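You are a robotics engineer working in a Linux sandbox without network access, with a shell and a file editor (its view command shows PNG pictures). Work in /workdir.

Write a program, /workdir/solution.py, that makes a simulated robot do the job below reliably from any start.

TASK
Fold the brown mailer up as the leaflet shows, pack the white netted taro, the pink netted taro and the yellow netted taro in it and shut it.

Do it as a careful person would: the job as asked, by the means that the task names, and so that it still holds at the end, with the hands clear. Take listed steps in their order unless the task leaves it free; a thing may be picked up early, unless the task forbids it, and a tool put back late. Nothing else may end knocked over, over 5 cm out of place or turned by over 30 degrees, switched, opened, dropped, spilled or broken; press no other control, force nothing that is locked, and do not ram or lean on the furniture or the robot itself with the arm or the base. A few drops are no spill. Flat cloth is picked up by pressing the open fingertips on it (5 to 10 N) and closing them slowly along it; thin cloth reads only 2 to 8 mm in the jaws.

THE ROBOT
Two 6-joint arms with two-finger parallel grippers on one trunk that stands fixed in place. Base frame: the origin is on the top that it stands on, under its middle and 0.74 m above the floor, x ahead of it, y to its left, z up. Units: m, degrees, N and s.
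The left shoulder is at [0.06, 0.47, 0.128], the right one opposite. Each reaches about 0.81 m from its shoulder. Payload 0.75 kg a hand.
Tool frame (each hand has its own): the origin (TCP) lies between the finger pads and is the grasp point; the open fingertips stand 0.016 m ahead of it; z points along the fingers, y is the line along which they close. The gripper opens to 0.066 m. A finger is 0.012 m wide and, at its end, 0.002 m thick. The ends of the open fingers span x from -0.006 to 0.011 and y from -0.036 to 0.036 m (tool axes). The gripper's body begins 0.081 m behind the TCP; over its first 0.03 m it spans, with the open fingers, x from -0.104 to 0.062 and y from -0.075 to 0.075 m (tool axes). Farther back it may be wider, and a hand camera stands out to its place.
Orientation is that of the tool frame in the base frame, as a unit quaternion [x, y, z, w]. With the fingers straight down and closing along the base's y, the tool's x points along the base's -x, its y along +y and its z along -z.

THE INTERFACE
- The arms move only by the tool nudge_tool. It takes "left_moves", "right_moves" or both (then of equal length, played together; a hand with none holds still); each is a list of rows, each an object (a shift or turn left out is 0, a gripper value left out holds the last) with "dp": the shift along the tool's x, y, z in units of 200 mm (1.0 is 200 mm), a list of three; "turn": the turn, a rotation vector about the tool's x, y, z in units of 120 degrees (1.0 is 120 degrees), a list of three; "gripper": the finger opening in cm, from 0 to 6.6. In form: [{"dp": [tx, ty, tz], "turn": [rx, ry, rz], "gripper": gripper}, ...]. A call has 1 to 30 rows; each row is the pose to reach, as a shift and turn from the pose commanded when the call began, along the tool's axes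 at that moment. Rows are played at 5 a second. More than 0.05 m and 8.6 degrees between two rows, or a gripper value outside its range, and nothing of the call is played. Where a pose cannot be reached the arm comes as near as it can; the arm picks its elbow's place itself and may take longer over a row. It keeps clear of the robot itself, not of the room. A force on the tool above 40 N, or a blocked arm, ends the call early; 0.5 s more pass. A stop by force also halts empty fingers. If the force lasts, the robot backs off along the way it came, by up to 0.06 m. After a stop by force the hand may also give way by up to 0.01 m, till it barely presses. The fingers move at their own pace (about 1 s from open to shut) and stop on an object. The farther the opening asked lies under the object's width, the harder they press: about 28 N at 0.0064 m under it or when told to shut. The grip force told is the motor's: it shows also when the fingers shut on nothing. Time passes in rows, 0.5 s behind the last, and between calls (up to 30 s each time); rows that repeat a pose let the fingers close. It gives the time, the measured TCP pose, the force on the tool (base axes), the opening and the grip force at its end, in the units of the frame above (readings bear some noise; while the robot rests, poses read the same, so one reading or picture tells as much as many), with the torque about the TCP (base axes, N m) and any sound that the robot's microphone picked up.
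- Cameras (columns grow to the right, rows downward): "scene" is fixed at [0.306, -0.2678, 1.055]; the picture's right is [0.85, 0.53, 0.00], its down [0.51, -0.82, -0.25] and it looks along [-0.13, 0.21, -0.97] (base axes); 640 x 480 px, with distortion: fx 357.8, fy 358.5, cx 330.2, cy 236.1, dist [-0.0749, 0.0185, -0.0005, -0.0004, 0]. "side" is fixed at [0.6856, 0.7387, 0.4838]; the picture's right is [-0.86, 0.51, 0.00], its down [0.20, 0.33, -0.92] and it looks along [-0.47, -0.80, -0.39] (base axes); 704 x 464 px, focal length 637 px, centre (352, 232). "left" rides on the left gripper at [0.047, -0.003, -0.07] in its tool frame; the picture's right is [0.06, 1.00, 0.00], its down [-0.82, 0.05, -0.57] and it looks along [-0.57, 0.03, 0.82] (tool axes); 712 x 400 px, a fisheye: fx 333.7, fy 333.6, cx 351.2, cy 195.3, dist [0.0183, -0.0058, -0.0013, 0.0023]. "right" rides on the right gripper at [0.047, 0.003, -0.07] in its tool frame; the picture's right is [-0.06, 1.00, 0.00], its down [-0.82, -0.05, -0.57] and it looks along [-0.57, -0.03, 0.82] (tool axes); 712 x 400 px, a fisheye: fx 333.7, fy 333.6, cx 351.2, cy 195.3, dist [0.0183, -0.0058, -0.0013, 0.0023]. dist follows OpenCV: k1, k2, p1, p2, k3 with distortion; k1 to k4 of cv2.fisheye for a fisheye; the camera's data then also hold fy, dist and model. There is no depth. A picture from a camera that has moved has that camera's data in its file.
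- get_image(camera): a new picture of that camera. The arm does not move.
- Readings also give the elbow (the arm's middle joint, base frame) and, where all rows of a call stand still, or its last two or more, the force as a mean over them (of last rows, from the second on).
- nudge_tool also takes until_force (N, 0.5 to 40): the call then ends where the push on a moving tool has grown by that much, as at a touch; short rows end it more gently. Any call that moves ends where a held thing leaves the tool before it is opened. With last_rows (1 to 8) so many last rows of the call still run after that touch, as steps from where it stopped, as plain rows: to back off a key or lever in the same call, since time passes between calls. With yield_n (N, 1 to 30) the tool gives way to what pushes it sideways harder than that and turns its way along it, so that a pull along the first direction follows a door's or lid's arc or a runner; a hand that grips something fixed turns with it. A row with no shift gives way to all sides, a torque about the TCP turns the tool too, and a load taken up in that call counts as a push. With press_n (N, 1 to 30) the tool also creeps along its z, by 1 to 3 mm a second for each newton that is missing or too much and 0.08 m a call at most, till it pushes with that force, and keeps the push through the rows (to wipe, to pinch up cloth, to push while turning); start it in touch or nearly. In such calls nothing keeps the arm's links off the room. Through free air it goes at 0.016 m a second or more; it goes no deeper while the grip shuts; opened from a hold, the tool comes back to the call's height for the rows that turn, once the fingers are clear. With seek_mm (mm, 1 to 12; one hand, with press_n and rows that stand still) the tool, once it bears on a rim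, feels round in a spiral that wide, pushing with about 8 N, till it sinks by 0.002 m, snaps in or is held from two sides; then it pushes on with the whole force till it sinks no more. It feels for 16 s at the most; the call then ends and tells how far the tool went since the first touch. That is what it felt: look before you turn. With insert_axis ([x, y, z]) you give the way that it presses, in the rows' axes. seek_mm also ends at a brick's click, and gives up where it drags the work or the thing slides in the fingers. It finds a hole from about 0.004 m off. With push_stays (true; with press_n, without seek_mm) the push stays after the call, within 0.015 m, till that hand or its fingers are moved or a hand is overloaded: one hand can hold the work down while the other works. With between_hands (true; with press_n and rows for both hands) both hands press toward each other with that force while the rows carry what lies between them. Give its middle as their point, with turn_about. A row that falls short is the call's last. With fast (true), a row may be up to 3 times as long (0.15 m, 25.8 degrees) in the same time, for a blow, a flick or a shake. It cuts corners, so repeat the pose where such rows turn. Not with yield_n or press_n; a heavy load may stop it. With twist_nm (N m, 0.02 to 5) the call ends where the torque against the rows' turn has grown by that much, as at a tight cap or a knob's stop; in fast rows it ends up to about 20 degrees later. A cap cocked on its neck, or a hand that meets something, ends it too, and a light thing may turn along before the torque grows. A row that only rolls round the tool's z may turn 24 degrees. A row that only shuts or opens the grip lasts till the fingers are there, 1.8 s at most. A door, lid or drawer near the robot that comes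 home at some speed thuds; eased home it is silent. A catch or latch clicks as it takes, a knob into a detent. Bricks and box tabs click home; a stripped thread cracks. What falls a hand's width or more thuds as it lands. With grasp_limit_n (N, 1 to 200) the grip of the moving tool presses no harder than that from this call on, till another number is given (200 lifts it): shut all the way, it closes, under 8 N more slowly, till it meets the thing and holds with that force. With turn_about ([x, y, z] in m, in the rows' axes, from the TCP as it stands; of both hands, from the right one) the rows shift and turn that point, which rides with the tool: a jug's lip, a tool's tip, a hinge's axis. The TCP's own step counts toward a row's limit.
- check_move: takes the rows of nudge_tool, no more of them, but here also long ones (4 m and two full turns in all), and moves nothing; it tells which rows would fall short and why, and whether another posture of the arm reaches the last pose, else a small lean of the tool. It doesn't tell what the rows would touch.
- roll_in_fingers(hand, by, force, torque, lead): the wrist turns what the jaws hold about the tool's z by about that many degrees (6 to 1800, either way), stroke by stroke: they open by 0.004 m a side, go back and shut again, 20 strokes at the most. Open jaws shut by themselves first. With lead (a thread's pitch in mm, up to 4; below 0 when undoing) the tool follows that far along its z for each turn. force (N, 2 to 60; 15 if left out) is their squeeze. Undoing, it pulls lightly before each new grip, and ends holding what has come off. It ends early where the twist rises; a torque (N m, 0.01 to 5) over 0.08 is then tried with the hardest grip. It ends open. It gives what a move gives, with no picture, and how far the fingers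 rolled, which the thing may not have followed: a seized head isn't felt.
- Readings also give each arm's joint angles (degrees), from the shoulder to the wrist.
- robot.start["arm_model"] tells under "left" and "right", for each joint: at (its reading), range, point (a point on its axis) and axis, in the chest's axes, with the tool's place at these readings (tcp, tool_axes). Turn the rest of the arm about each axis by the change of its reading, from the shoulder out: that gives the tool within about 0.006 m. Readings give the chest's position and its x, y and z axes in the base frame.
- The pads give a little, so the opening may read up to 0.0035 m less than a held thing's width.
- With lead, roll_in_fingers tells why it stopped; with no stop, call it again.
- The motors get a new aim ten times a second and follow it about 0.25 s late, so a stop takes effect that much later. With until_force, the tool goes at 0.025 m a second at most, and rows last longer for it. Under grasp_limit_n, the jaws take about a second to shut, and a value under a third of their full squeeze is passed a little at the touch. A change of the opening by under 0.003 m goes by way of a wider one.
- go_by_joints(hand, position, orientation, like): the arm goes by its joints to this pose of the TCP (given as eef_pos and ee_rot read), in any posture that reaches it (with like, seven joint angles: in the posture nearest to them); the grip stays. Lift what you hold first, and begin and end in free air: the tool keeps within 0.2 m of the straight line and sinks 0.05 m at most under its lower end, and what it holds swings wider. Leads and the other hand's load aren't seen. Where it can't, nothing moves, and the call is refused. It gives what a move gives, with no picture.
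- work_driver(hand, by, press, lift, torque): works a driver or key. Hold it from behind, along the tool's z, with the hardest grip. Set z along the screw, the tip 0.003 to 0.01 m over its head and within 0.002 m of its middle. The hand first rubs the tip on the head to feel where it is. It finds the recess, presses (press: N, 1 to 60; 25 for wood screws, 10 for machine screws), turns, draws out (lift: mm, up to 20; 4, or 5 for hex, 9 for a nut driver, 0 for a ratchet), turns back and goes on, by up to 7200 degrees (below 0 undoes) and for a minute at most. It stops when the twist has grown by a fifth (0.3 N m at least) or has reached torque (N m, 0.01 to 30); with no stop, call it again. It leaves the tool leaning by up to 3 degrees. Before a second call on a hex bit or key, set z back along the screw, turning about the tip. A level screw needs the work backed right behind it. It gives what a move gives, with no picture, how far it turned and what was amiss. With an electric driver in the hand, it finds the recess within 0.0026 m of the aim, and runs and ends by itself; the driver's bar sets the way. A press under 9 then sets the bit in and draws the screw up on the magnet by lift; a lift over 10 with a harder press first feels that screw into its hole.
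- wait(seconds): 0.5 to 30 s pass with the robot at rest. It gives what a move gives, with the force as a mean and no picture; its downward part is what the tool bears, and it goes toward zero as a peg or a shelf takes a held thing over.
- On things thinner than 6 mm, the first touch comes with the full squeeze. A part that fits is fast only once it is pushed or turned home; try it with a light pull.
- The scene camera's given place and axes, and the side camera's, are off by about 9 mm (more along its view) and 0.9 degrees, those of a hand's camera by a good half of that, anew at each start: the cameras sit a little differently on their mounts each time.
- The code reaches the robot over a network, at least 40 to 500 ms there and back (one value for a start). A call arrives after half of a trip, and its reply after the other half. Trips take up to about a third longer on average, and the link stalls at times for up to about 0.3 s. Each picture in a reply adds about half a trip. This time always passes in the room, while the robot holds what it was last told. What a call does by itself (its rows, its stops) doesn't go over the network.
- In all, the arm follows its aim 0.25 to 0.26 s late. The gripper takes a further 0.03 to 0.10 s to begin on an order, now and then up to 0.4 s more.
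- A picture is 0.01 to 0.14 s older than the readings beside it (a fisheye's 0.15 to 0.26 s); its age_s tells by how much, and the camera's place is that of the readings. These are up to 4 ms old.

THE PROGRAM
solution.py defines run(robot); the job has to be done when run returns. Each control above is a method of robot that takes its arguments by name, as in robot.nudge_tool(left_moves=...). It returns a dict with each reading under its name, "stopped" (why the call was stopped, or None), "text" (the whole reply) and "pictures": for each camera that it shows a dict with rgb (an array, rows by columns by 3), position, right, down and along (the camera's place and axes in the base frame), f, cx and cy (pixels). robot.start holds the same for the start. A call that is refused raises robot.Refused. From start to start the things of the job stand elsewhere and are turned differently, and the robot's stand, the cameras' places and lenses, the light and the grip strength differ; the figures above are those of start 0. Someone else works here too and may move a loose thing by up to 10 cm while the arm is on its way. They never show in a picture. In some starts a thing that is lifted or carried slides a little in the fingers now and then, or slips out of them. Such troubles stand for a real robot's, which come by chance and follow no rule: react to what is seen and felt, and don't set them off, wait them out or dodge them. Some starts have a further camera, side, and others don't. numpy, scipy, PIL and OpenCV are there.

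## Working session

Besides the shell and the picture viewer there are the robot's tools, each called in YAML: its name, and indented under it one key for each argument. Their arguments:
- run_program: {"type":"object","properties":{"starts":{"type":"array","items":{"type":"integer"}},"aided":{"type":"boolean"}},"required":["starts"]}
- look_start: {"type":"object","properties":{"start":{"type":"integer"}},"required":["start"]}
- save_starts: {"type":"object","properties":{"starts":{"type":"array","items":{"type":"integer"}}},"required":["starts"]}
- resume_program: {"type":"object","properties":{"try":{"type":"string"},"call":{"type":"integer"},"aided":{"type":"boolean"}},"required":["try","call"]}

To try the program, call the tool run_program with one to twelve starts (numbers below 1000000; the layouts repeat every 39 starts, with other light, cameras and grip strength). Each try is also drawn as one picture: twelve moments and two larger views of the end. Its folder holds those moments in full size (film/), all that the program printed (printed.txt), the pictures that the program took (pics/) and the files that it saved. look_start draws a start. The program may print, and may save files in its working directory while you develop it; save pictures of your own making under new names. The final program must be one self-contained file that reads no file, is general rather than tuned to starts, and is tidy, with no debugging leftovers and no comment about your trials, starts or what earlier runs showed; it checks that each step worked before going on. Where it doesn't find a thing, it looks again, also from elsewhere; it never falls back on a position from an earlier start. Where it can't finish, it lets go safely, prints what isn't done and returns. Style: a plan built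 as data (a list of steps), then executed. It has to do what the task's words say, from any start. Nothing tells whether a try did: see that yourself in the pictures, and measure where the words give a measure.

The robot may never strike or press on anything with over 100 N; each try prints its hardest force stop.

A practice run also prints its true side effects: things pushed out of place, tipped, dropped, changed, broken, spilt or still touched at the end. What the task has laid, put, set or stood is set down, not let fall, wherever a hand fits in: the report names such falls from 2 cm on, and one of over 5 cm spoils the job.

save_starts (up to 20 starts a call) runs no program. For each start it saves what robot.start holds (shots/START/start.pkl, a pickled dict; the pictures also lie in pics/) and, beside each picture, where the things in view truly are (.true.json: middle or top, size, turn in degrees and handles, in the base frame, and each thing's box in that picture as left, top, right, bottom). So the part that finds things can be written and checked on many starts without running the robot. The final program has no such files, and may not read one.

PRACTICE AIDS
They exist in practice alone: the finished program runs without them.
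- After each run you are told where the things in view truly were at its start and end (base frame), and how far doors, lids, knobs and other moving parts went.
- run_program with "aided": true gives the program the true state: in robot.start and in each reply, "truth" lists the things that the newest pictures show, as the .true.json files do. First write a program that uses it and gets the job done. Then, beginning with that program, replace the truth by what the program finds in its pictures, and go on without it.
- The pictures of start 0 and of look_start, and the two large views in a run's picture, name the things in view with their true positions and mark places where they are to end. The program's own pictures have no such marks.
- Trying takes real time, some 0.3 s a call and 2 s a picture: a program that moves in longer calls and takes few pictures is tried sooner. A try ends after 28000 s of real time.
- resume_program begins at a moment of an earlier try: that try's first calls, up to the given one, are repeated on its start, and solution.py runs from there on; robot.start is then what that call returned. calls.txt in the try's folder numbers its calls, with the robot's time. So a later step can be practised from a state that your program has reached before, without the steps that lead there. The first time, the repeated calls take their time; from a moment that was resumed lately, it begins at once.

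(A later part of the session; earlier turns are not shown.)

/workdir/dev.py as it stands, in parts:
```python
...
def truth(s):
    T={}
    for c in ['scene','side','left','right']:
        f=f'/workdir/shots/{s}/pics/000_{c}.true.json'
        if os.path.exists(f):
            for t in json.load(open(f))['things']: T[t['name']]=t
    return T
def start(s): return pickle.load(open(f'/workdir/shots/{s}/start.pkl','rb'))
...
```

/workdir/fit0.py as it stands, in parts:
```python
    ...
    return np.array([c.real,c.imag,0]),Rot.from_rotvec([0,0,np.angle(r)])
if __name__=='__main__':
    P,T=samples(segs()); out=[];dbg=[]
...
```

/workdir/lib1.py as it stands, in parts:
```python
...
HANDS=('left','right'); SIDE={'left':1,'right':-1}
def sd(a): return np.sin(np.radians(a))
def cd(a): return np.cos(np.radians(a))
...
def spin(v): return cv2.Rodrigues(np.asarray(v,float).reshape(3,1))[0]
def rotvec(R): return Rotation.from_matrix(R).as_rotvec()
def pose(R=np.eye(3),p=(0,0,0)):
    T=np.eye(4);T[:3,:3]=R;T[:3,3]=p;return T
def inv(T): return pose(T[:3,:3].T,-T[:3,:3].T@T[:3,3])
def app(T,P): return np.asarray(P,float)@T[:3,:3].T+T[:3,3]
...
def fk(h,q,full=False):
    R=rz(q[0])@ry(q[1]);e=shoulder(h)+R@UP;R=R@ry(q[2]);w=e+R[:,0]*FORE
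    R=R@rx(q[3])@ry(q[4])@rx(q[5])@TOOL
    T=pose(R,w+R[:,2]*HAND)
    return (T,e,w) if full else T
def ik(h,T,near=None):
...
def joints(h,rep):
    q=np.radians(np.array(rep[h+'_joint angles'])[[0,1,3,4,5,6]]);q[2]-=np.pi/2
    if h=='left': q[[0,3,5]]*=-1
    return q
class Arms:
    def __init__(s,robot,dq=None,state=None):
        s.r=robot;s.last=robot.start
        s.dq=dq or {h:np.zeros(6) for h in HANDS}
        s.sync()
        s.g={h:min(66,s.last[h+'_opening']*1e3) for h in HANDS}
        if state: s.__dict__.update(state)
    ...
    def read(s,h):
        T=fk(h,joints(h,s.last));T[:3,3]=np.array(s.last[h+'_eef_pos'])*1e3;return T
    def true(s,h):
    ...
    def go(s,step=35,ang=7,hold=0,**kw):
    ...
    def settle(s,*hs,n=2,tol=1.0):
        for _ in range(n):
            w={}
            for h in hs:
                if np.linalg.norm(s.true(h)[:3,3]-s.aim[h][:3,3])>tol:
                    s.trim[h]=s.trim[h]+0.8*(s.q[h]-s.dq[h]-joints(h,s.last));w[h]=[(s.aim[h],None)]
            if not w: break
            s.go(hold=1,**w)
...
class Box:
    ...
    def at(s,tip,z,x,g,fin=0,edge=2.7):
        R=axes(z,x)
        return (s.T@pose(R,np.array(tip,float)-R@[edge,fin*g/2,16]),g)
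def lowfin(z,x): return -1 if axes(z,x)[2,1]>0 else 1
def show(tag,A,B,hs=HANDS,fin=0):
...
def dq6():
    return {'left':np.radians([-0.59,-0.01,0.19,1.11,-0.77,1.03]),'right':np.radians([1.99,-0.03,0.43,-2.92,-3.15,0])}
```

View /workdir/start0/pics/000_scene.png

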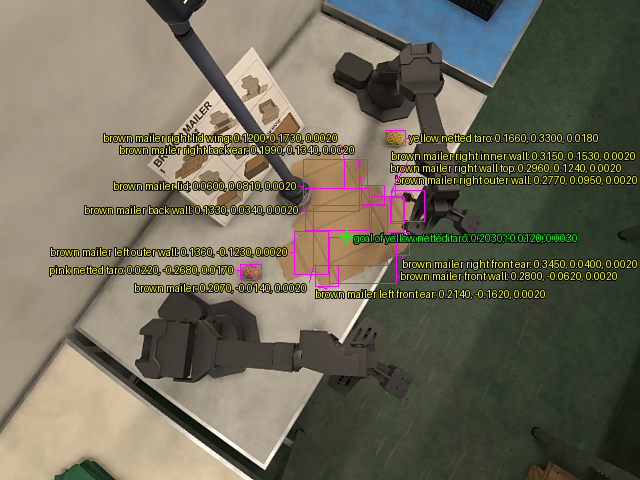

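View /workdir/start0/pics/000_side.png

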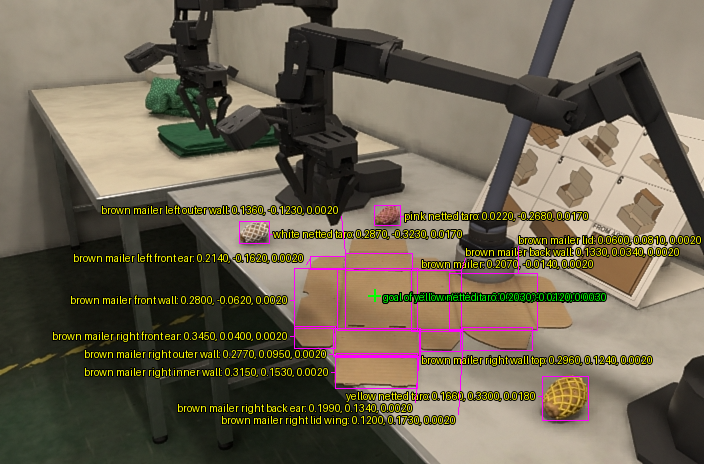

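```bash
cd /workdir && ls v runs/007_start6 runs/007_start6/film; cat runs/007_start6/calls.txt | head -20; python -c "
from dev import *
for s in range(39):
    T=truth(s); m=T['brown mailer']; print(s,m['centre'][:2],m['yaw'],[ (k[0],T[k]['centre'][:2],T[k]['yaw']) for k in T if 'taro' in k])
"
```

```text
runs/007_start6:
calls.txt
film
film.png
pics
printed.txt
solution.py

runs/007_start6/film:
00_0s.png
01_6s.png
02_18s.png
03_23s.png
04_29s.png
05_34s.png
06_46s.png
07_51s.png
08_57s.png
09_63s.png
10_74s.png
11_78s.png

v:
a.png
b.png
m0.png
m12.png
m18.png
m6.png
mos.png
s0.png
s12.png
s18.png
s6.png
1 3.9 s nudge_tool
2 6.2 s nudge_tool
3 9.0 s nudge_tool
4 10.1 s nudge_tool
5 11.4 s nudge_tool
6 12.6 s nudge_tool
7 13.9 s nudge_tool
8 15.2 s nudge_tool
9 16.4 s nudge_tool
10 17.9 s nudge_tool
11 19.2 s nudge_tool
12 20.4 s nudge_tool
13 21.7 s nudge_tool
14 21.9 s get_image
15 23.2 s nudge_tool
16 24.5 s nudge_tool
17 25.8 s nudge_tool
18 27.0 s nudge_tool
19 28.3 s nudge_tool
20 28.4 s get_image
0 [0.207, -0.014] 57.0 [('w', [0.287, -0.323], 180.0), ('p', [0.022, -0.268], -167.0), ('y', [0.166, 0.33], -168.0)]
1 [0.25, 0.028] 62.0 [('w', [0.185, -0.227], 179.0), ('p', [0.104, -0.348], -179.0), ('y', [0.266, 0.283], -177.0)]
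2 [0.255, -0.071] 71.0 [('w', [0.277, -0.376], 145.0), ('p', [0.115, -0.26], -153.0), ('y', [0.217, 0.283], -131.0)]
3 [0.204, -0.049] 53.0 [('w', [0.289, -0.246], 167.0), ('p', [0.143, -0.3], -159.0), ('y', [0.292, 0.206], 161.0)]
4 [0.21, 0.025] 97.0 [('w', [0.256, -0.27], 152.0), ('p', [0.02, -0.159], 172.0), ('y', [0.154, 0.281], -175.0)]
5 [0.197, 0.126] 83.0 [('w', [0.277, -0.214], -166.0), ('p', [0.12, -0.236], -148.0), ('y', [0.216, 0.404], 175.0)]
6 [0.242, -0.009] 87.0 [('w', [0.17, -0.352], 163.0), ('p', [0.031, -0.23], 146.0), ('y', [0.046, 0.275], 176.0)]
7 [0.194, 0.028] 112.0 [('w', [0.277, -0.233], 173.0), ('p', [0.049, -0.259], 152.0), ('y', [0.284, 0.383], 163.0)]
8 [0.232, -0.049] 76.0 [('w', [0.268, -0.319], 153.0), ('p', [0.037, -0.264], -159.0), ('y', [0.213, 0.312], 157.0)]
9 [0.168, 0.029] 116.0 [('w', [0.209, -0.334], 139.0), ('p', [0.057, -0.274], 164.0), ('y', [0.101, 0.312], 171.0)]
10 [0.277, 0.01] 118.0 [('w', [0.263, -0.3], 152.0), ('p', [0.023, -0.166], 149.0), ('y', [0.077, 0.286], -137.0)]
11 [0.213, -0.015] 58.0 [('w', [0.235, -0.293], 170.0), ('p', [0.287, -0.202], -171.0), ('y', [0.272, 0.27], -153.0)]
12 [0.239, -0.016] 103.0 [('w', [0.169, -0.199], 155.0), ('p', [0.015, -0.249], -179.0), ('y', [0.276, 0.207], -143.0)]
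13 [0.301, 0.025] 95.0 [('w', [0.262, -0.326], 147.0), ('p', [0.188, -0.163], 149.0), ('y', [0.182, 0.261], 158.0)]
14 [0.189, 0.074] 117.0 [('w', [0.245, -0.187], 166.0), ('p', [0.096, -0.282], -143.0), ('y', [0.254, 0.291], -167.0)]
15 [0.215, 0.012] 93.0 [('w', [0.263, -0.312], -157.0), ('p', [0.018, -0.235], 149.0), ('y', [0.19, 0.263], 172.0)]
16 [0.17, -0.066] 78.0 [('w', [0.219, -0.407], 147.0), ('p', [0.005, -0.288], 165.0), ('y', [0.016, 0.196], -164.0)]
17 [0.193, 0.004] 99.0 [('w', [0.147, -0.263], 175.0), ('p', [0.01, -0.256], 169.0), ('y', [-0.006, 0.243], -168.0)]
18 [0.201, 0.014] 106.0 [('w', [0.267, -0.258], 139.0), ('p', [0.109, -0.174], -169.0), ('y', [0.157, 0.286], 159.0)]
19 [0.211, 0.009] 110.0 [('w', [0.28, -0.223], -164.0), ('p', [0.005, -0.225], 168.0), ('y', [0.169, 0.331], -155.0)]
20 [0.244, 0.045] 72.0 [('w', [0.295, -0.163], 161.0), ('p', [0.09, -0.256], 177.0), ('y', [0.181, 0.272], -159.0)]
21 [0.186, 0.021] 73.0 [('w', [0.092, -0.335], -163.0), ('p', [0.225, -0.211], 158.0), ('y', [0.272, 0.297], 177.0)]
22 [0.194, 0.127] 82.0 [('w', [0.188, -0.18], 160.0), ('p', [0.029, -0.174], 165.0), ('y', [0.232, 0.397], 171.0)]
23 [0.188, 0.042] 56.0 [('w', [0.259, -0.184], -171.0), ('p', [0.016, -0.23], -161.0), ('y', [0.265, 0.383], -131.0)]
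24 [0.186, -0.021] 60.0 [('w', [0.279, -0.256], 139.0), ('p', [0.169, -0.252], 172.0), ('y', [0.148, 0.22], -127.0)]
25 [0.194, -0.062] 121.0 [('w', [0.2, -0.315], 164.0), ('p', [0.071, -0.334], -158.0), ('y', [0.031, 0.307], -146.0)]
26 [0.153, -0.038] 73.0 [('w', [0.173, -0.304], 136.0), ('p', [0.028, -0.289], 145.0), ('y', [0.079, 0.233], -170.0)]
27 [0.293, 0.04] 90.0 [('w', [0.275, -0.207], 177.0), ('p', [0.176, -0.246], -178.0), ('y', [0.252, 0.293], 161.0)]
28 [0.278, 0.036] 100.0 [('w', [0.285, -0.236], 175.0), ('p', [0.156, -0.186], 158.0), ('y', [0.213, 0.42], 171.0)]
29 [0.208, 0.131] 62.0 [('w', [0.141, -0.241], 179.0), ('p', [0.029, -0.135], 165.0), ('y', [0.309, 0.372], -165.0)]
30 [0.282, -0.074] 91.0 [('w', [0.111, -0.352], 164.0), ('p', [0.081, -0.258], -180.0), ('y', [0.265, 0.317], -129.0)]
31 [0.207, -0.023] 62.0 [('w', [0.232, -0.289], 135.0), ('p', [0.114, -0.343], -155.0), ('y', [0.198, 0.263], -145.0)]
32 [0.171, 0.049] 62.0 [('w', [0.177, -0.212], 153.0), ('p', [0.003, -0.231], 162.0), ('y', [0.208, 0.268], -135.0)]
33 [0.238, 0.063] 95.0 [('w', [0.227, -0.328], 164.0), ('p', [0.057, -0.273], -163.0), ('y', [0.096, 0.334], -177.0)]
34 [0.223, 0.039] 76.0 [('w', [0.156, -0.322], 163.0), ('p', [0.163, -0.226], 164.0), ('y', [0.097, 0.325], -146.0)]
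35 [0.248, -0.007] 109.0 [('w', [0.227, -0.264], 132.0), ('p', [0.078, -0.265], 150.0), ('y', [0.333, 0.306], -176.0)]
36 [0.209, -0.002] 94.0 [('w', [0.152, -0.311], 146.0), ('p', [0.044, -0.248], -146.0), ('y', [0.141, 0.273], -178.0)]
37 [0.231, 0.008] 97.0 [('w', [0.277, -0.283], -177.0), ('p', [0.13, -0.211], 171.0), ('y', [0.098, 0.244], -137.0)]
38 [0.2, 0.06] 94.0 [('w', [0.289, -0.106], 142.0), ('p', [0.024, -0.232], 175.0), ('y', [0.08, 0.268], -176.0)]
```

```bash
cd /workdir && cat lib1.py > solution.py && cat >> solution.py <<'EOF'
def run(robot):
    A=Arms(robot,dq6()); B=Box(robot.start)
    D=[0,0,-1]
    A.go(left=[B.at((330,-100,200),D,[0,1,0],66)],right=[B.at((-330,-100,200),D,[0,1,0],66)],hold=1)
    A.last=dict(A.last,truth=robot.get_image(camera='scene')['truth'])
    zl=[-sd(40),0,-cd(40)]; xl=[1,0,0]
    H=lambda z:B.at((78,20,z),zl,xl,40,0,7.7)
    zr=[0,sd(55),-cd(55)]; xr=[1,0,0]; f=lowfin(zr,xr)
    P=lambda v,z:B.at((-50,v,z),zr,xr,66,f)
    arc=lambda a,r=50:P(-56.5-r*cd(a),2+r*sd(a))
    A.go(left=[H(60),H(10)],right=[P(-130,60),P(-128,12)],hold=2)
    A.go(left=[H(-6)],hold=2,step=10); A.settle('right'); show('hold',A,B,fin=f)
    A.go(right=[P(-128,1)],hold=1,step=5); show('down',A,B,['right'],f)
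    A.go(right=[P(-106,2)],hold=1,step=5); show('in',A,B,['right'],f)
    a0=0
    for a in (30,60,90,110,130):
        A.go(right=[arc(b) for b in range(a0+10,a+1,10)],hold=2); show(f'a{a}',A,B,['right'],f)
        a0=max(10,a-50)
        A.go(right=[arc(b) for b in range(a-10,a0-1,-10)],hold=2); show(f'  rel',A,B,[],f)
    A.last=robot.wait(seconds=5); show('wait',A,B,[])
    A.go(right=[P(-130,60),P(-130,150)],hold=1)
    zr=[sd(55),0,-cd(55)]; xr=[0,-1,0]; f=lowfin(zr,xr)
    P=lambda u,v,z:B.at((u,v,z),zr,xr,66,f)
    A.go(right=[P(-200,0,150),P(-150,186,60),P(-150,186,12)],hold=2); A.settle('right'); show('wing',A,B,['right'],f)
    A.go(right=[P(-150,186,1)],hold=1,step=5); show('down',A,B,['right'],f)
    for u in (-130,-110,-90,-70):
        A.go(right=[P(u,186,2)],hold=1,step=5); show(f'in{u}',A,B,['right'],f)
    for a in (10,20,30,45):
        A.go(right=[P(-70,56.5+130*cd(a),2+130*sd(a))],hold=1,step=10); show(f'lid{a}',A,B,['right'],f)
    robot.get_image(camera='side')
EOF
```

```text
(no output)
```

run_program:
  starts: [6]
  aided: true

```text
start 6: the program crashed; ended at 3 s after 2 calls; force stops 0; side effects: none; picture: runs/008_start6/film.png
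truly, at the start (base frame, m): brown mailer middle [0.242, -0.009, 0.002], turned 87.0 degrees; white netted taro middle [0.17, -0.352, 0.017], turned 163.0 degrees; brown mailer inside top [0.238, -0.009, 0.003], turned 87.0 degrees; pink netted taro middle [0.031, -0.23, 0.017], turned 146.0 degrees; yellow netted taro middle [0.046, 0.275, 0.018], turned 176.0 degrees; brown mailer front wall middle [0.329, -0.014, 0.002], turned to 0.0 degrees (shut 90.0, open 0.0); brown mailer left front ear middle [0.321, -0.134, 0.002], turned to -0.0 degrees (shut 90.0, open 0.0); brown mailer right front ear middle [0.335, 0.105, 0.002], turned to -0.0 degrees (shut 90.0, open 0.0); brown mailer back wall middle [0.154, -0.004, 0.002], turned to -0.0 degrees (shut 90.0, open 0.0); brown mailer left outer wall middle [0.234, -0.139, 0.002], turned to -0.0 degrees (shut 90.0, open 0.0); brown mailer right outer wall middle [0.249, 0.12, 0.002], turned to -0.0 degrees (shut 90.0, open 0.0); brown mailer left wall top middle [0.232, -0.174, 0.002], turned to 0.0 degrees (shut 90.0, open 0.0); brown mailer right wall top middle [0.251, 0.155, 0.002], turned to 0.0 degrees (shut 90.0, open 0.0); brown mailer left back ear middle [0.148, -0.124, 0.002], turned to 0.0 degrees (shut 90.0, open 0.0); brown mailer right back ear middle [0.162, 0.115, 0.002], turned to 0.0 degrees (shut 90.0, open 0.0); brown mailer left inner wall middle [0.23, -0.208, 0.002], turned to 0.0 degrees (shut 90.0, open 0.0)
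truly, at the end (base frame, m): brown mailer middle [0.242, -0.009, 0.002], turned 87.0 degrees; white netted taro middle [0.17, -0.352, 0.017], turned 163.0 degrees; brown mailer inside top [0.238, -0.009, 0.003], turned 87.0 degrees; pink netted taro middle [0.031, -0.23, 0.017], turned 146.0 degrees; yellow netted taro middle [0.046, 0.275, 0.018], turned 176.0 degrees; brown mailer right inner wall middle [0.253, 0.189, 0.002], turned to 0.0 degrees (shut 90.0, open 0.0); brown mailer left inner wall middle [0.23, -0.208, 0.002], turned to 0.0 degrees (shut 90.0, open 0.0); brown mailer right wall top middle [0.251, 0.155, 0.002], turned to 0.0 degrees (shut 90.0, open 0.0); brown mailer left wall top middle [0.232, -0.174, 0.002], turned to 0.0 degrees (shut 90.0, open 0.0); brown mailer right front ear middle [0.335, 0.105, 0.002], turned to -0.0 degrees (shut 90.0, open 0.0); brown mailer left front ear middle [0.321, -0.134, 0.002], turned to -0.0 degrees (shut 90.0, open 0.0); brown mailer right outer wall middle [0.249, 0.12, 0.002], turned to -0.0 degrees (shut 90.0, open 0.0); brown mailer left outer wall middle [0.234, -0.139, 0.002], turned to -0.0 degrees (shut 90.0, open 0.0); brown mailer right back ear middle [0.162, 0.115, 0.002], turned to 0.0 degrees (shut 90.0, open 0.0); brown mailer left back ear middle [0.148, -0.124, 0.002], turned to 0.0 degrees (shut 90.0, open 0.0); brown mailer front wall middle [0.329, -0.014, 0.002], turned to 0.0 degrees (shut 90.0, open 0.0)
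truly, parts that move: brown mailer front wall turns from 90 (shut) to 0 (open) degrees: 0 at the start, 0 to 0 on the way, 0 at the end; brown mailer left front ear turns from 90 (shut) to 0 (open) degrees: -0 at the start, -0 to -0 on the way, -0 at the end; brown mailer right front ear turns from 90 (shut) to 0 (open) degrees: -0 at the start, -0 to -0 on the way, -0 at the end; brown mailer back wall turns from 90 (shut) to 0 (open) degrees: -0 at the start, -0 to -0 on the way, -0 at the end; brown mailer left outer wall turns from 90 (shut) to 0 (open) degrees: -0 at the start, -0 to -0 on the way, -0 at the end; brown mailer right outer wall turns from 90 (shut) to 0 (open) degrees: -0 at the start, -0 to -0 on the way, -0 at the end; brown mailer left wall top turns from 90 (shut) to 0 (open) degrees: 0 at the start, 0 to 0 on the way, 0 at the end; brown mailer right wall top turns from 90 (shut) to 0 (open) degrees: 0 at the start, 0 to 0 on the way, 0 at the end
Traceback (most recent call last):
  File "solution.py", line 137, in run
    A.go(left=[H(60),H(10)],right=[P(-130,60),P(-128,12)],hold=2)
    ~~~~^^^^^^^^^^^^^^^^^^^^^^^^^^^^^^^^^^^^^^^^^^^^^^^^^^^^^^^^^
  File "solution.py", line 74, in go
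    if (m<LIM[:,0]).any() or (m>LIM[:,1]).any(): raise Exception(f'{h} limit {np.round(np.degrees(m))}')
                                                 ^^^^^^^^^^^^^^^^^^^^^^^^^^^^^^^^^^^^^^^^^^^^^^^^^^^^^^^
Exception: right limit [ 38.  50. -48.  31. 128. 121.]
```

```bash
cd /workdir && cat > dry.py <<'EOF'
"""dry run of solution.py on a kinematic mock: catches joint limits, table and hand-hand clearance"""
import sys,pickle,numpy as np,runpy,io,contextlib,os
from dev import truth,start
import lib1 as L
def cloud(g):
    P=[]
    def box(x,y,z,n=3):
        for a in np.linspace(*x,n):
            for b in np.linspace(*y,n):
                for c in np.linspace(*z,n): P.append((a,b,c))
    box((-104,-61),(-21,21),(-125,-85),3)   # housing
    box((-61,-25),(-21,21),(-115,-90),2)
    box((-22,28),(-max(52,42+g/2),max(52,42+g/2)),(-112,-81),5)
    box((35,62),(-16,16),(-90,-66),3)       # camera
    box((-25,25),(-30,30),(-200,-112),4)
    for s in(-1,1):
        for z in np.linspace(0,-80,9):
            k=(16-z)/70
            for x in(-2.3-11*min(k,1),7.7+20*min(k,1)):
                for t in(0,2+22*k): P.append((x,s*(g/2+t),z))
    return np.array(P)
class Mock:
    class Refused(Exception): pass
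    def __init__(s,n,rep=None,dq=None):
        s.start=dict(rep or start(n));s.start.setdefault('truth',list(truth(n).values()));s.last=dict(s.start);s.n=0;s.dq=dq
        s.q={h:L.joints(h,s.start) for h in L.HANDS};s.g={h:s.start[h+'_opening']*1e3 for h in L.HANDS};s.t=s.start['clock']
        s.T={h:L.fk(h,s.q[h]) for h in L.HANDS}
        for h in L.HANDS: s.T[h][:3,3]=np.array(s.start[h+'_eef_pos'])*1e3
    def rep(s):
        r=dict(s.last);r['stopped']=None;r['clock']=round(s.t,1)
        for h in L.HANDS:
            q=s.q[h].copy()
            if h=='left': q[[0,3,5]]*=-1
            q[2]+=np.pi/2;q=np.degrees(q);r[h+'_joint angles']=[q[0],q[1],0,*q[2:]];r[h+'_eef_pos']=list(s.T[h][:3,3]/1e3);r[h+'_opening']=s.g[h]/1e3
        return r
    def nudge_tool(s,left_moves=None,right_moves=None,**kw):
        s.n+=1;M={h:m for h,m in(('left',left_moves),('right',right_moves)) if m};T0=dict(s.T);worst=1e9;low=1e9
        for i in range(len(next(iter(M.values())))):
            for h,m in M.items():
                r=m[i];T=T0[h]@L.pose(L.spin(np.radians(np.array(r.get('turn',[0,0,0]))*120)),np.array(r.get('dp',[0,0,0]))*200)
                D=L.inv(s.T[h])@T
                if not kw.get('fast') and(np.linalg.norm(D[:3,3])>50 or np.degrees(np.linalg.norm(L.rotvec(D[:3,:3])))>(24 if abs(D[2,2])>0.99999 else 8.6)): print('!! row too long',s.n,i,h,file=sys.stderr)
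                s.T[h]=T;q=L.ik(h,T,s.q[h])
                if np.abs(q-s.q[h]).max()>0.5: print('!! joint jump',s.n,i,h,np.round(np.degrees(q)),file=sys.stderr)
                s.q[h]=q;s.g[h]=r.get('gripper',s.g[h]/10)*10
            C={h:L.app(L.fk(h,s.q[h]+(s.dq[h] if s.dq else 0)),cloud(s.g[h])) for h in L.HANDS}
            worst=min(worst,np.sqrt(((C['left'][:,None]-C['right'][None])**2).sum(-1).min()))
            for h in M: low=min(low,C[h][:-72,2].min())
            s.t+=.2
        s.t+=.6
        if worst<35 or low<12: print(f'!! call {s.n}: hands {worst:.0f} mm apart, body {low:.0f} mm over table',file=sys.stderr)
        if V: print(s.n,{h:np.round(np.degrees(s.q[h])).astype(int).tolist() for h in M},round(worst),round(low),file=sys.stderr)
        return s.rep()
    def wait(s,seconds): s.n+=1;s.t+=seconds;return s.rep()
    def get_image(s,camera): s.n+=1;return s.rep()
V='-v' in sys.argv
if __name__=='__main__':
    n=int(sys.argv[1]) if len(sys.argv)>1 and sys.argv[1].isdigit() else 6
    src=open('/workdir/solution.py').read();os.makedirs('/tmp/dry',exist_ok=True);os.chdir('/tmp/dry')
    G={};exec(compile(src,'solution.py','exec'),G);G['DRY']=True
    m=Mock(n,G.get('REPLY'),L.dq6() if n==6 else None)
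    with contextlib.redirect_stdout(io.StringIO() if '-p' not in sys.argv else sys.stdout): G['run'](m)
    print('dry ok',m.n,'calls',round(m.t),'s')
EOF
python - <<'EOF'
s=open('/workdir/solution.py').read()
s=s.replace("zr=[0,sd(55),-cd(55)]; xr=[1,0,0]; f=lowfin(zr,xr)","zr=cd(20)*np.array([0,sd(55),-cd(55)])+[sd(20),0,0]; xr=[1,0,0]; xr=np.cross([0,cd(55),sd(55)],zr); xr*=np.sign(xr[0]); f=lowfin(zr,xr)")
s=s.replace("P=lambda v,z:B.at((-50,v,z),zr,xr,66,f)","P=lambda v,z:B.at((-50,v,z),zr,xr,66,f,-2.3)")
open('/workdir/solution.py','w').write(s)
EOF
python dry.py 6 -v 2>&1 | tail -40
```

```text
1 {'left': [-27, -4, 6, -1, 88, -25], 'right': [23, -12, 15, 3, 90, 29]} 156 267
3 {'left': [-56, 13, 37, -76, 24, 101], 'right': [34, 53, -32, 52, 103, 134]} 146 26
4 {'left': [-56, 15, 37, -83, 23, 109]} 154 22
5 {'right': [34, 54, -32, 52, 102, 133]} 155 15
6 {'right': [35, 50, -24, 53, 98, 131]} 145 15
7 {'right': [36, 46, -23, 53, 99, 133]} 131 25
8 {'right': [35, 49, -24, 53, 99, 132]} 136 25
9 {'right': [37, 42, -18, 54, 98, 134]} 116 33
10 {'right': [35, 49, -24, 53, 99, 132]} 121 25
11 {'right': [39, 38, -12, 54, 96, 133]} 105 33
12 {'right': [36, 45, -22, 53, 99, 133]} 108 48
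13 {'right': [40, 36, -8, 55, 93, 132]} 103 54
14 {'right': [37, 42, -18, 54, 98, 134]} 103 59
15 {'right': [42, 35, -4, 56, 91, 131]} 102 54
16 {'right': [38, 39, -14, 54, 97, 133]} 102 59
18 {'right': [34, 46, -46, 57, 116, 151]} 123 70
Traceback (most recent call last):
  File "/workdir/dry.py", line 62, in <module>
    with contextlib.redirect_stdout(io.StringIO() if '-p' not in sys.argv else sys.stdout): G['run'](m)
                                                                                            ~~~~~~~~^^^
  File "solution.py", line 150, in run
    A.go(right=[P(-200,0,150),P(-150,186,60),P(-150,186,12)],hold=2); A.settle('right'); show('wing',A,B,['right'],f)
    ~~~~^^^^^^^^^^^^^^^^^^^^^^^^^^^^^^^^^^^^^^^^^^^^^^^^^^^^^^^^^^^^
  File "solution.py", line 74, in go
    if (m<LIM[:,0]).any() or (m>LIM[:,1]).any(): raise Exception(f'{h} limit {np.round(np.degrees(m))}')
                                                 ^^^^^^^^^^^^^^^^^^^^^^^^^^^^^^^^^^^^^^^^^^^^^^^^^^^^^^^
Exception: right limit [ 31. -27.  51.  66.  51. 179.]
```

```bash
cd /workdir && python - <<'EOF'
s=open('/workdir/solution.py').read()
s=s.replace("zr=[sd(55),0,-cd(55)]; xr=[0,-1,0]; f=lowfin(zr,xr)","zr=cd(20)*np.array([sd(55),0,-cd(55)])+[0,sd(20),0]; xr=np.cross([cd(55),0,sd(55)],zr); xr*=np.sign(xr[1]); f=lowfin(zr,xr)")
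s=s.replace("P=lambda u,v,z:B.at((u,v,z),zr,xr,66,f)","P=lambda u,v,z:B.at((u,v,z),zr,xr,66,f,-2.3)")
s=s.replace("A.go(right=[P(-200,0,150),","A.go(right=[B.at((-200,-60,150),D,[0,1,0],66),P(-200,100,150),")
open('/workdir/solution.py','w').write(s)
EOF
python dry.py 6 -v 2>&1 | tail -15
```

```text
15 {'right': [42, 35, -4, 56, 91, 131]} 102 54
16 {'right': [38, 39, -14, 54, 97, 133]} 102 59
18 {'right': [34, 46, -46, 57, 116, 151]} 123 70
19 {'right': [71, -8, 65, 122, 39, -43]} 166 50
20 {'right': [71, -1, 66, 130, 43, -54]} 232 26
21 {'right': [71, 2, 67, 134, 45, -58]} 233 15
22 {'right': [73, 4, 63, 133, 44, -56]} 215 15
23 {'right': [74, 7, 59, 133, 42, -55]} 196 16
24 {'right': [75, 9, 55, 133, 41, -53]} 178 16
25 {'right': [76, 11, 51, 132, 39, -51]} 159 16
26 {'right': [75, 6, 50, 125, 36, -43]} 152 24
27 {'right': [74, 2, 49, 116, 35, -34]} 147 46
28 {'right': [72, -1, 47, 106, 34, -24]} 146 67
29 {'right': [68, -4, 44, 93, 37, -12]} 140 88
dry ok 30 calls 61 s
```

run_program:
  starts: [6]
  aided: true

```text
start 6: the program crashed; ended at 56 s after 26 calls; force stops 1, the hardest at 40 N; side effects: taro box is still touched; picture: runs/009_start6/film.png
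truly, at the start (base frame, m): brown mailer middle [0.242, -0.009, 0.002], turned 87.0 degrees; white netted taro middle [0.17, -0.352, 0.017], turned 163.0 degrees; brown mailer inside top [0.238, -0.009, 0.003], turned 87.0 degrees; pink netted taro middle [0.031, -0.23, 0.017], turned 146.0 degrees; yellow netted taro middle [0.046, 0.275, 0.018], turned 176.0 degrees; brown mailer front wall middle [0.329, -0.014, 0.002], turned to 0.0 degrees (shut 90.0, open 0.0); brown mailer left front ear middle [0.321, -0.134, 0.002], turned to -0.0 degrees (shut 90.0, open 0.0); brown mailer right front ear middle [0.335, 0.105, 0.002], turned to -0.0 degrees (shut 90.0, open 0.0); brown mailer back wall middle [0.154, -0.004, 0.002], turned to -0.0 degrees (shut 90.0, open 0.0); brown mailer left outer wall middle [0.234, -0.139, 0.002], turned to -0.0 degrees (shut 90.0, open 0.0); brown mailer right outer wall middle [0.249, 0.12, 0.002], turned to -0.0 degrees (shut 90.0, open 0.0); brown mailer left wall top middle [0.232, -0.174, 0.002], turned to 0.0 degrees (shut 90.0, open 0.0); brown mailer right wall top middle [0.251, 0.155, 0.002], turned to 0.0 degrees (shut 90.0, open 0.0); brown mailer left back ear middle [0.148, -0.124, 0.002], turned to 0.0 degrees (shut 90.0, open 0.0); brown mailer right back ear middle [0.162, 0.115, 0.002], turned to 0.0 degrees (shut 90.0, open 0.0); brown mailer left inner wall middle [0.23, -0.208, 0.002], turned to 0.0 degrees (shut 90.0, open 0.0)
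truly, at the end (base frame, m): brown mailer middle [0.234, -0.013, 0.002], turned 83.0 degrees; white netted taro middle [0.17, -0.352, 0.017], turned 163.0 degrees; brown mailer inside top [0.231, -0.013, 0.003], turned 83.0 degrees; pink netted taro middle [0.024, -0.238, 0.017], turned 155.0 degrees; yellow netted taro middle [0.046, 0.275, 0.018], turned 176.0 degrees; brown mailer left lid wing middle [0.047, -0.101, 0.002], turned to 0.0 degrees (shut 90.0, open 0.0); brown mailer right outer wall middle [0.25, 0.116, 0.002], turned to 0.3 degrees (shut 90.0, open 0.0); brown mailer right back ear middle [0.163, 0.116, 0.002], turned to 0.3 degrees (shut 90.0, open 0.0); brown mailer right wall top middle [0.255, 0.15, 0.002], turned to -0.0 degrees (shut 90.0, open 0.0); brown mailer left back ear middle [0.134, -0.122, 0.002], turned to -0.0 degrees (shut 90.0, open 0.0); brown mailer back wall middle [0.147, -0.002, 0.002], turned to 0.0 degrees (shut 90.0, open 0.0); brown mailer right front ear middle [0.335, 0.095, 0.002], turned to -0.0 degrees (shut 90.0, open 0.0); brown mailer right inner wall middle [0.259, 0.184, 0.002], turned to -0.0 degrees (shut 90.0, open 0.0); brown mailer front wall middle [0.322, -0.024, 0.002], turned to 0.2 degrees (shut 90.0, open 0.0); brown mailer lid middle [0.061, 0.008, 0.002], turned to -0.0 degrees (shut 90.0, open 0.0); brown mailer right lid wing middle [0.075, 0.118, 0.002], turned to 0.3 degrees (shut 90.0, open 0.0)
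truly, parts that move: brown mailer front wall turns from 90 (shut) to 0 (open) degrees: 0 at the start, 0 to 0.2 on the way, 0.2 at the end; brown mailer left front ear turns from 90 (shut) to 0 (open) degrees: -0 at the start, -0 to -0 on the way, -0 at the end; brown mailer right front ear turns from 90 (shut) to 0 (open) degrees: -0 at the start, -0 to -0 on the way, -0 at the end; brown mailer back wall turns from 90 (shut) to 0 (open) degrees: -0 at the start, -0 to -0 on the way, 0 at the end; brown mailer left outer wall turns from 90 (shut) to 0 (open) degrees: -0 at the start, -0 to -0 on the way, 0 at the end; brown mailer right outer wall turns from 90 (shut) to 0 (open) degrees: -0 at the start, -0 to 0.4 on the way, 0.3 at the end; brown mailer left wall top turns from 90 (shut) to 0 (open) degrees: 0 at the start, 0 to 0 on the way, -0 at the end; brown mailer right wall top turns from 90 (shut) to 0 (open) degrees: 0 at the start, 0 to 0 on the way, -0 at the end
0.011, 0.002] 87.0 t0 
      r tip [ -45.  -128.3    2.6] err [0.3 1.1 0.5] F [-2.2  2.6  2.5] g 65.8
[in] t=14.8 box[0.242, -0.011, 0.002] 87.0 t0 
      r tip [ -46.6 -119.4   -7.3] err [ -1.3 -12.  -10.4] F [ 10.6 -17.   -4.6] g 65.8
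[a30] t=16.4 box[0.235, -0.013, 0.002] 83.0 t0 Ro=0.4 RBe=0.3 Rw=0.3 
      r tip [-43.9 -98.   16.4] err [  1.4   3.2 -11.6] F [  6.9 -11.2  -5.5] g 65.8
[  rel] t=17.9 box[0.235, -0.013, 0.002] 83.0 t0 Ro=0.4 RBe=0.3 Rw=0.3 
[a60] t=19.9 box[0.235, -0.013, 0.002] 83.0 t0 Ro=0.4 RBe=0.3 Rw=0.3 
      r tip [-46.6 -81.4  34.7] err [ -1.3   1.4 -11.7] F [ 5.7 -7.5 -1.7] g 65.8
[  rel] t=22.0 box[0.235, -0.013, 0.002] 83.0 t0 Ro=0.4 RBe=0.3 Rw=0.3 
[a90] t=24.7 box[0.235, -0.013, 0.002] 83.0 t0 Ro=0.4 RBe=0.3 Rw=0.3 
      r tip [-47.  -56.7  43.4] err [-1.7  1.1 -9.6] F [ 5.3 -6.8 -2.3] g 65.8
[  rel] t=26.8 box[0.235, -0.013, 0.002] 83.0 t0 Ro=0.4 RBe=0.3 Rw=0.3 
[a110] t=29.2 box[0.235, -0.013, 0.002] 83.0 t0 Ro=0.4 RBe=0.3 Rw=0.3 
      r tip [-46.7 -39.6  40.4] err [-1.4  1.1 -9.7] F [ 5.9 -6.4 -1.8] g 65.8
[  rel] t=31.3 box[0.235, -0.013, 0.002] 83.0 t0 Ro=0.4 RBe=0.3 Rw=0.3 
[a130] t=33.8 box[0.235, -0.013, 0.002] 83.0 t0 Ro=0.4 RBe=0.3 
      r tip [-48.2 -24.2  32.4] err [-2.9  1.5 -9. ] F [ 5.7 -6.  -2.2] g 65.8
[  rel] t=35.9 box[0.235, -0.013, 0.002] 83.0 t0 Ro=0.4 RBe=0.3 Rw=0.3 
[wait] t=41.5 box[0.235, -0.013, 0.002] 83.0 t0 Ro=0.4 RBe=0.3 Rw=0.3 
[wing] t=53.4 box[0.234, -0.013, 0.002] 83.0 t0 Ro=0.3 RBe=0.3 Rw=0.3 
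      r tip [-152.9  192.8   11.9] err [-1.6  2.1 -1.2] F [-1.8  2.2  2.7] g 65.7
[down] t=54.9 box[0.234, -0.013, 0.002] 83.0 t0 Ro=0.3 RBe=0.3 Rw=0.3 
      r tip [-150.4  192.     3.6] err [0.9 1.3 1.5] F [-5.9 -1.   9.1] g 65.7
STOP stopped in row 5 (right hand): the force on the tool passed its limit at 40 N (the readings are from after the stop); the commanded pose is now the measured one []
Traceback (most recent call last):
  File "solution.py", line 153, in run
    A.go(right=[P(u,186,2)],hold=1,step=5); show(f'in{u}',A,B,['right'],f)
    ~~~~^^^^^^^^^^^^^^^^^^^^^^^^^^^^^^^^^^
  File "solution.py", line 89, in go
    if short or 'limit' in s.last['stopped']: raise Exception('stopped')
                                              ^^^^^^^^^^^^^^^^^^^^^^^^^^
Exception: stopped
```

View /workdir/runs/009_start6/film.png

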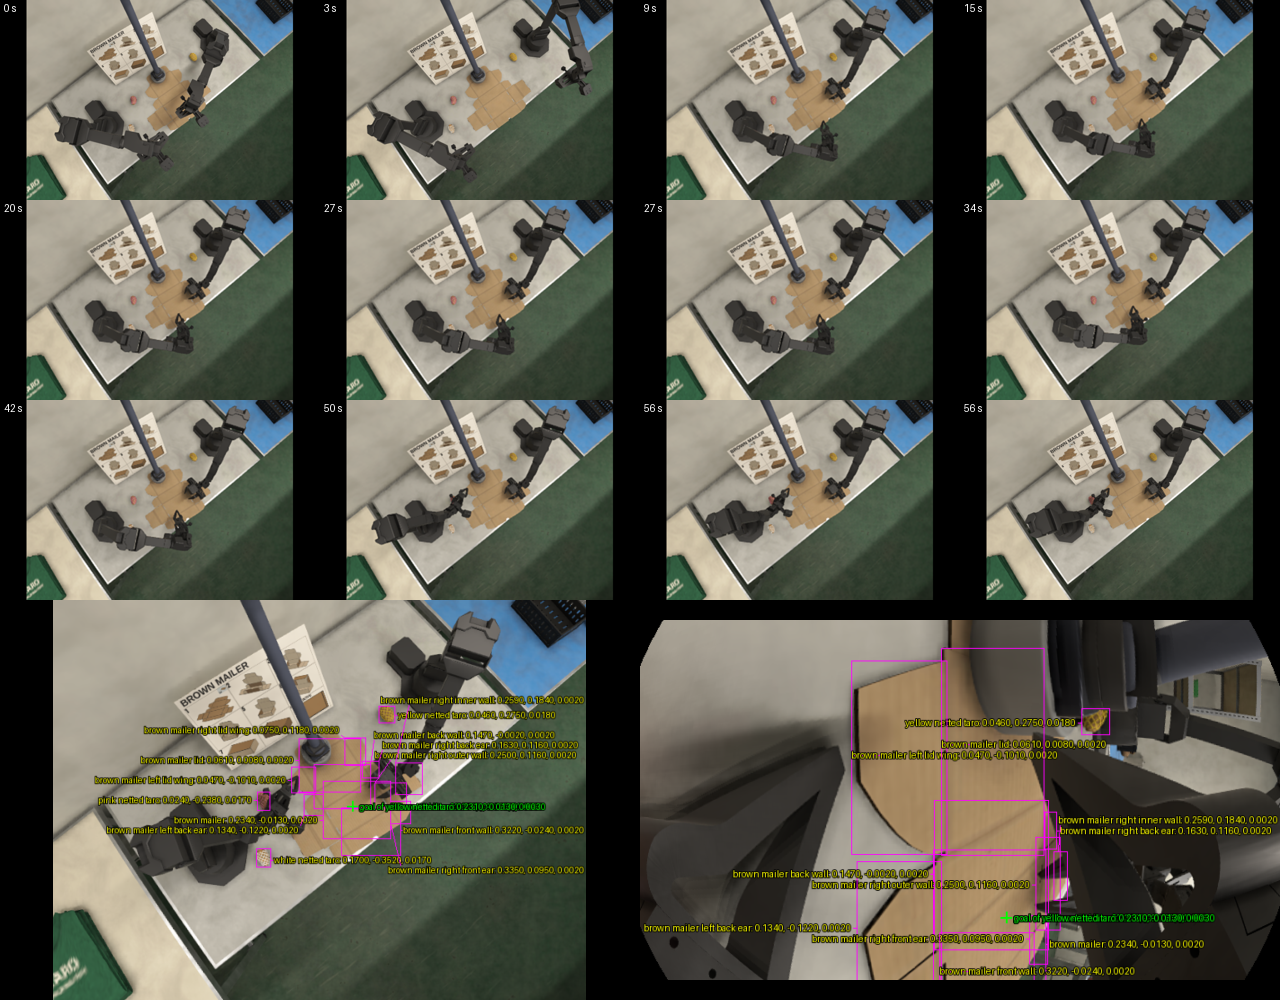

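```bash
cd /workdir && head -8 runs/009_start6/printed.txt; cat runs/007_start6/printed.txt | tail -32
```

```text
[hold] t=11.4 box[0.242, -0.011, 0.002] 87.0 t0 
      l tip [71.1 -4.7  7.9] err [-3.1 -4.9 10.7] F [ 0.4 -1.4  6.1] g 39.6
      r tip [ -46.  -127.8   11.8] err [-0.7  1.6 -1.2] F [-5.1  6.4  1.4] g 65.8
[down] t=12.9 box[0.242, -0.011, 0.002] 87.0 t0 
      r tip [ -45.  -128.3    2.6] err [0.3 1.1 0.5] F [-2.2  2.6  2.5] g 65.8
[in] t=14.8 box[0.242, -0.011, 0.002] 87.0 t0 
      r tip [ -46.6 -119.4   -7.3] err [ -1.3 -12.  -10.4] F [ 10.6 -17.   -4.6] g 65.8
[a30] t=16.4 box[0.235, -0.013, 0.002] 83.0 t0 Ro=0.4 RBe=0.3 Rw=0.3 
      r tip [-237.6    0.8   11. ] err [-1.6  0.8 -1. ] F [-0.3  0.7  0.2] g 66.1
[z7] t=59.4 box[0.241, -0.01, 0.002] 87.0 t0 Li=1.2 Lt=1.1 
      r tip [-236.8    0.     7.5] err [-0.8  0.   0.5] F [0.1 0.7 2.2] g 66.1
[z4] t=60.7 box[0.241, -0.01, 0.002] 87.0 t0 Li=1.2 Lt=1.1 
      r tip [-236.5   -0.5    5.2] err [-0.5 -0.5  1.3] F [-0.3  0.   2.7] g 66.1
[z2] t=62.0 box[0.241, -0.01, 0.002] 87.0 t0 Li=1.2 Lt=1.1 
      r tip [-2.364e+02 -1.000e-01  2.700e+00] err [-0.4 -0.1  0.7] F [-0.3  0.4  3.1] g 66.1
[z0] t=63.2 box[0.241, -0.01, 0.002] 87.0 t0 Li=1.2 Lt=1.1 
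      r tip [-236.1   -0.6    2.1] err [-0.1 -0.6  2.1] F [-2.2  0.4  5.1] g 66.0
[z-2] t=64.5 box[0.241, -0.01, 0.002] 87.0 t0 Li=1.2 Lt=1.1 
      r tip [-235.5   -0.7    2.2] err [ 0.3 -0.7  3.9] F [-7.1  2.4 11.6] g 65.2
[u-232] t=66.0 box[0.241, -0.01, 0.002] 87.0 t0 Li=1.2 Lt=1.1 
      r tip [-234.9   -0.9    2.4] err [-3.1 -0.9  0.1] F [-8.4  0.7  5.4] g 65.3
[u-228] t=67.2 box[0.241, -0.01, 0.002] 87.0 t0 Li=1.2 Lt=1.1 
      r tip [-231.9   -0.5    2.3] err [-3.9 -0.5  0.3] F [-8.6  2.   4.7] g 66.0
[u-224] t=68.5 box[0.241, -0.01, 0.002] 87.0 t0 Li=1.2 Lt=1.1 Lo=0.5 
      r tip [-226.8    1.4    2.2] err [-2.7  1.4  0.2] F [-6.7  2.6  3.5] g 66.1
[u-220] t=69.8 box[0.241, -0.01, 0.002] 87.0 t0 Li=1.2 Lt=1.1 Lo=1.6 
      r tip [-223.4    1.7    2.3] err [-3.4  1.7  0.3] F [-4.8  2.9  2.8] g 66.1
[z4] t=71.4 box[0.241, -0.01, 0.002] 87.0 t0 Li=1.2 Lt=1.1 Lo=1.6 
      r tip [-223.3    1.7    2.2] err [-3.3  1.7 -1.7] F [-2.5  2.  -0.6] g 66.1
[z6] t=72.7 box[0.241, -0.01, 0.002] 87.0 t0 Li=1.2 Lt=1.1 Lo=1.5 
      r tip [-223.5    2.1    2.2] err [-3.5  2.1 -3.8] F [-1.5  0.1 -4.2] g 66.1
[z8] t=74.0 box[0.241, -0.01, 0.002] 87.0 t0 Li=1.2 Lt=1.1 Lo=2.2 
      r tip [-223.7    2.3    3.9] err [-3.7  2.3 -4.1] F [-1.5 -0.1 -4.7] g 66.1
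[z10] t=75.2 box[0.241, -0.01, 0.002] 87.0 t0 Li=1.2 Lt=1.4 Lo=3.4 
      r tip [-223.2    2.3    6.9] err [-3.2  2.3 -3.1] F [-1.6 -0.5 -5. ] g 66.1
[z14] t=76.5 box[0.241, -0.01, 0.002] 87.0 t0 Li=1.5 Lt=1.8 Lo=4.1 
      r tip [-223.3    4.5    9.5] err [-3.3  4.5 -4.4] F [-1.5  0.8 -5. ] g 66.1
[off] t=78.0 box[0.241, -0.01, 0.002] 87.0 t0 Li=1.2 Lt=1.0 
      l tip [58.  -4.6  3.4] err [-2.6 -4.4 12.4] F [ 2.3 -0.1 11.1] g 65.8
      r tip [-230.     2.1   40.2] err [ 1.1  2.1 -0.8] F [ 2.4 -2.8 -2.6] g 66.1
```

```bash
cd /workdir && cat lib1.py > solution.py && cat >> solution.py <<'EOF'
def run(robot):
    A=Arms(robot); rng=np.random.default_rng(1); log=[]
    S=np.array([-1,1,1,-1,1,-1])
    for base in ([45,10,0,0,75,20],[40,35,-35,50,95,100],[55,-15,25,-60,50,60]):
        q={h:np.radians(base)*(S if h=='left' else 1) for h in HANDS}
        q0={h:q[h].copy() for h in HANDS}
        A.go(hold=2,**{h:[(fk(h,q[h]),None)] for h in HANDS})
        for i in range(22):
            for h in HANDS:
                d=rng.choice([-3,-1,-.4,0,.4,1,3],6); d=np.where(np.abs(np.degrees(q[h]-q0[h])+d)>5,-d,d); q[h]=q[h]+np.radians(d)
            r=A.go(hold=int(i%2),step=15,ang=3,**{h:[(fk(h,q[h]),None)] for h in HANDS})
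            log.append((dict(q),{k:v for k,v in r.items() if k!='truth'}))
    pickle.dump(log,open('fr.pkl','wb'))
EOF
python dry.py 6
```

```text
dry ok 69 calls 89 s!! call 24: hands 4 mm apart, body 182 mm over table
!! call 25: hands 1 mm apart, body 141 mm over table
!! call 26: hands 4 mm apart, body 140 mm over table
!! call 27: hands 17 mm apart, body 143 mm over table
!! call 28: hands 12 mm apart, body 143 mm over table
!! call 29: hands 28 mm apart, body 133 mm over table
!! call 30: hands 18 mm apart, body 136 mm over table
!! call 31: hands 21 mm apart, body 129 mm over table
!! call 32: hands 30 mm apart, body 131 mm over table
!! call 33: hands 32 mm apart, body 146 mm over table
!! call 34: hands 26 mm apart, body 143 mm over table
!! call 35: hands 6 mm apart, body 152 mm over table
!! call 36: hands 7 mm apart, body 161 mm over table
!! call 37: hands 24 mm apart, body 168 mm over table
!! call 38: hands 25 mm apart, body 174 mm over table
!! call 41: hands 31 mm apart, body 149 mm over table
!! call 42: hands 8 mm apart, body 143 mm over table
!! call 43: hands 7 mm apart, body 149 mm over table
!! call 44: hands 10 mm apart, body 166 mm over table
!! call 45: hands 4 mm apart, body 154 mm over table
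!! call 46: hands 2 mm apart, body 165 mm over table
!! call 47: hands 3 mm apart, body 215 mm over table
```

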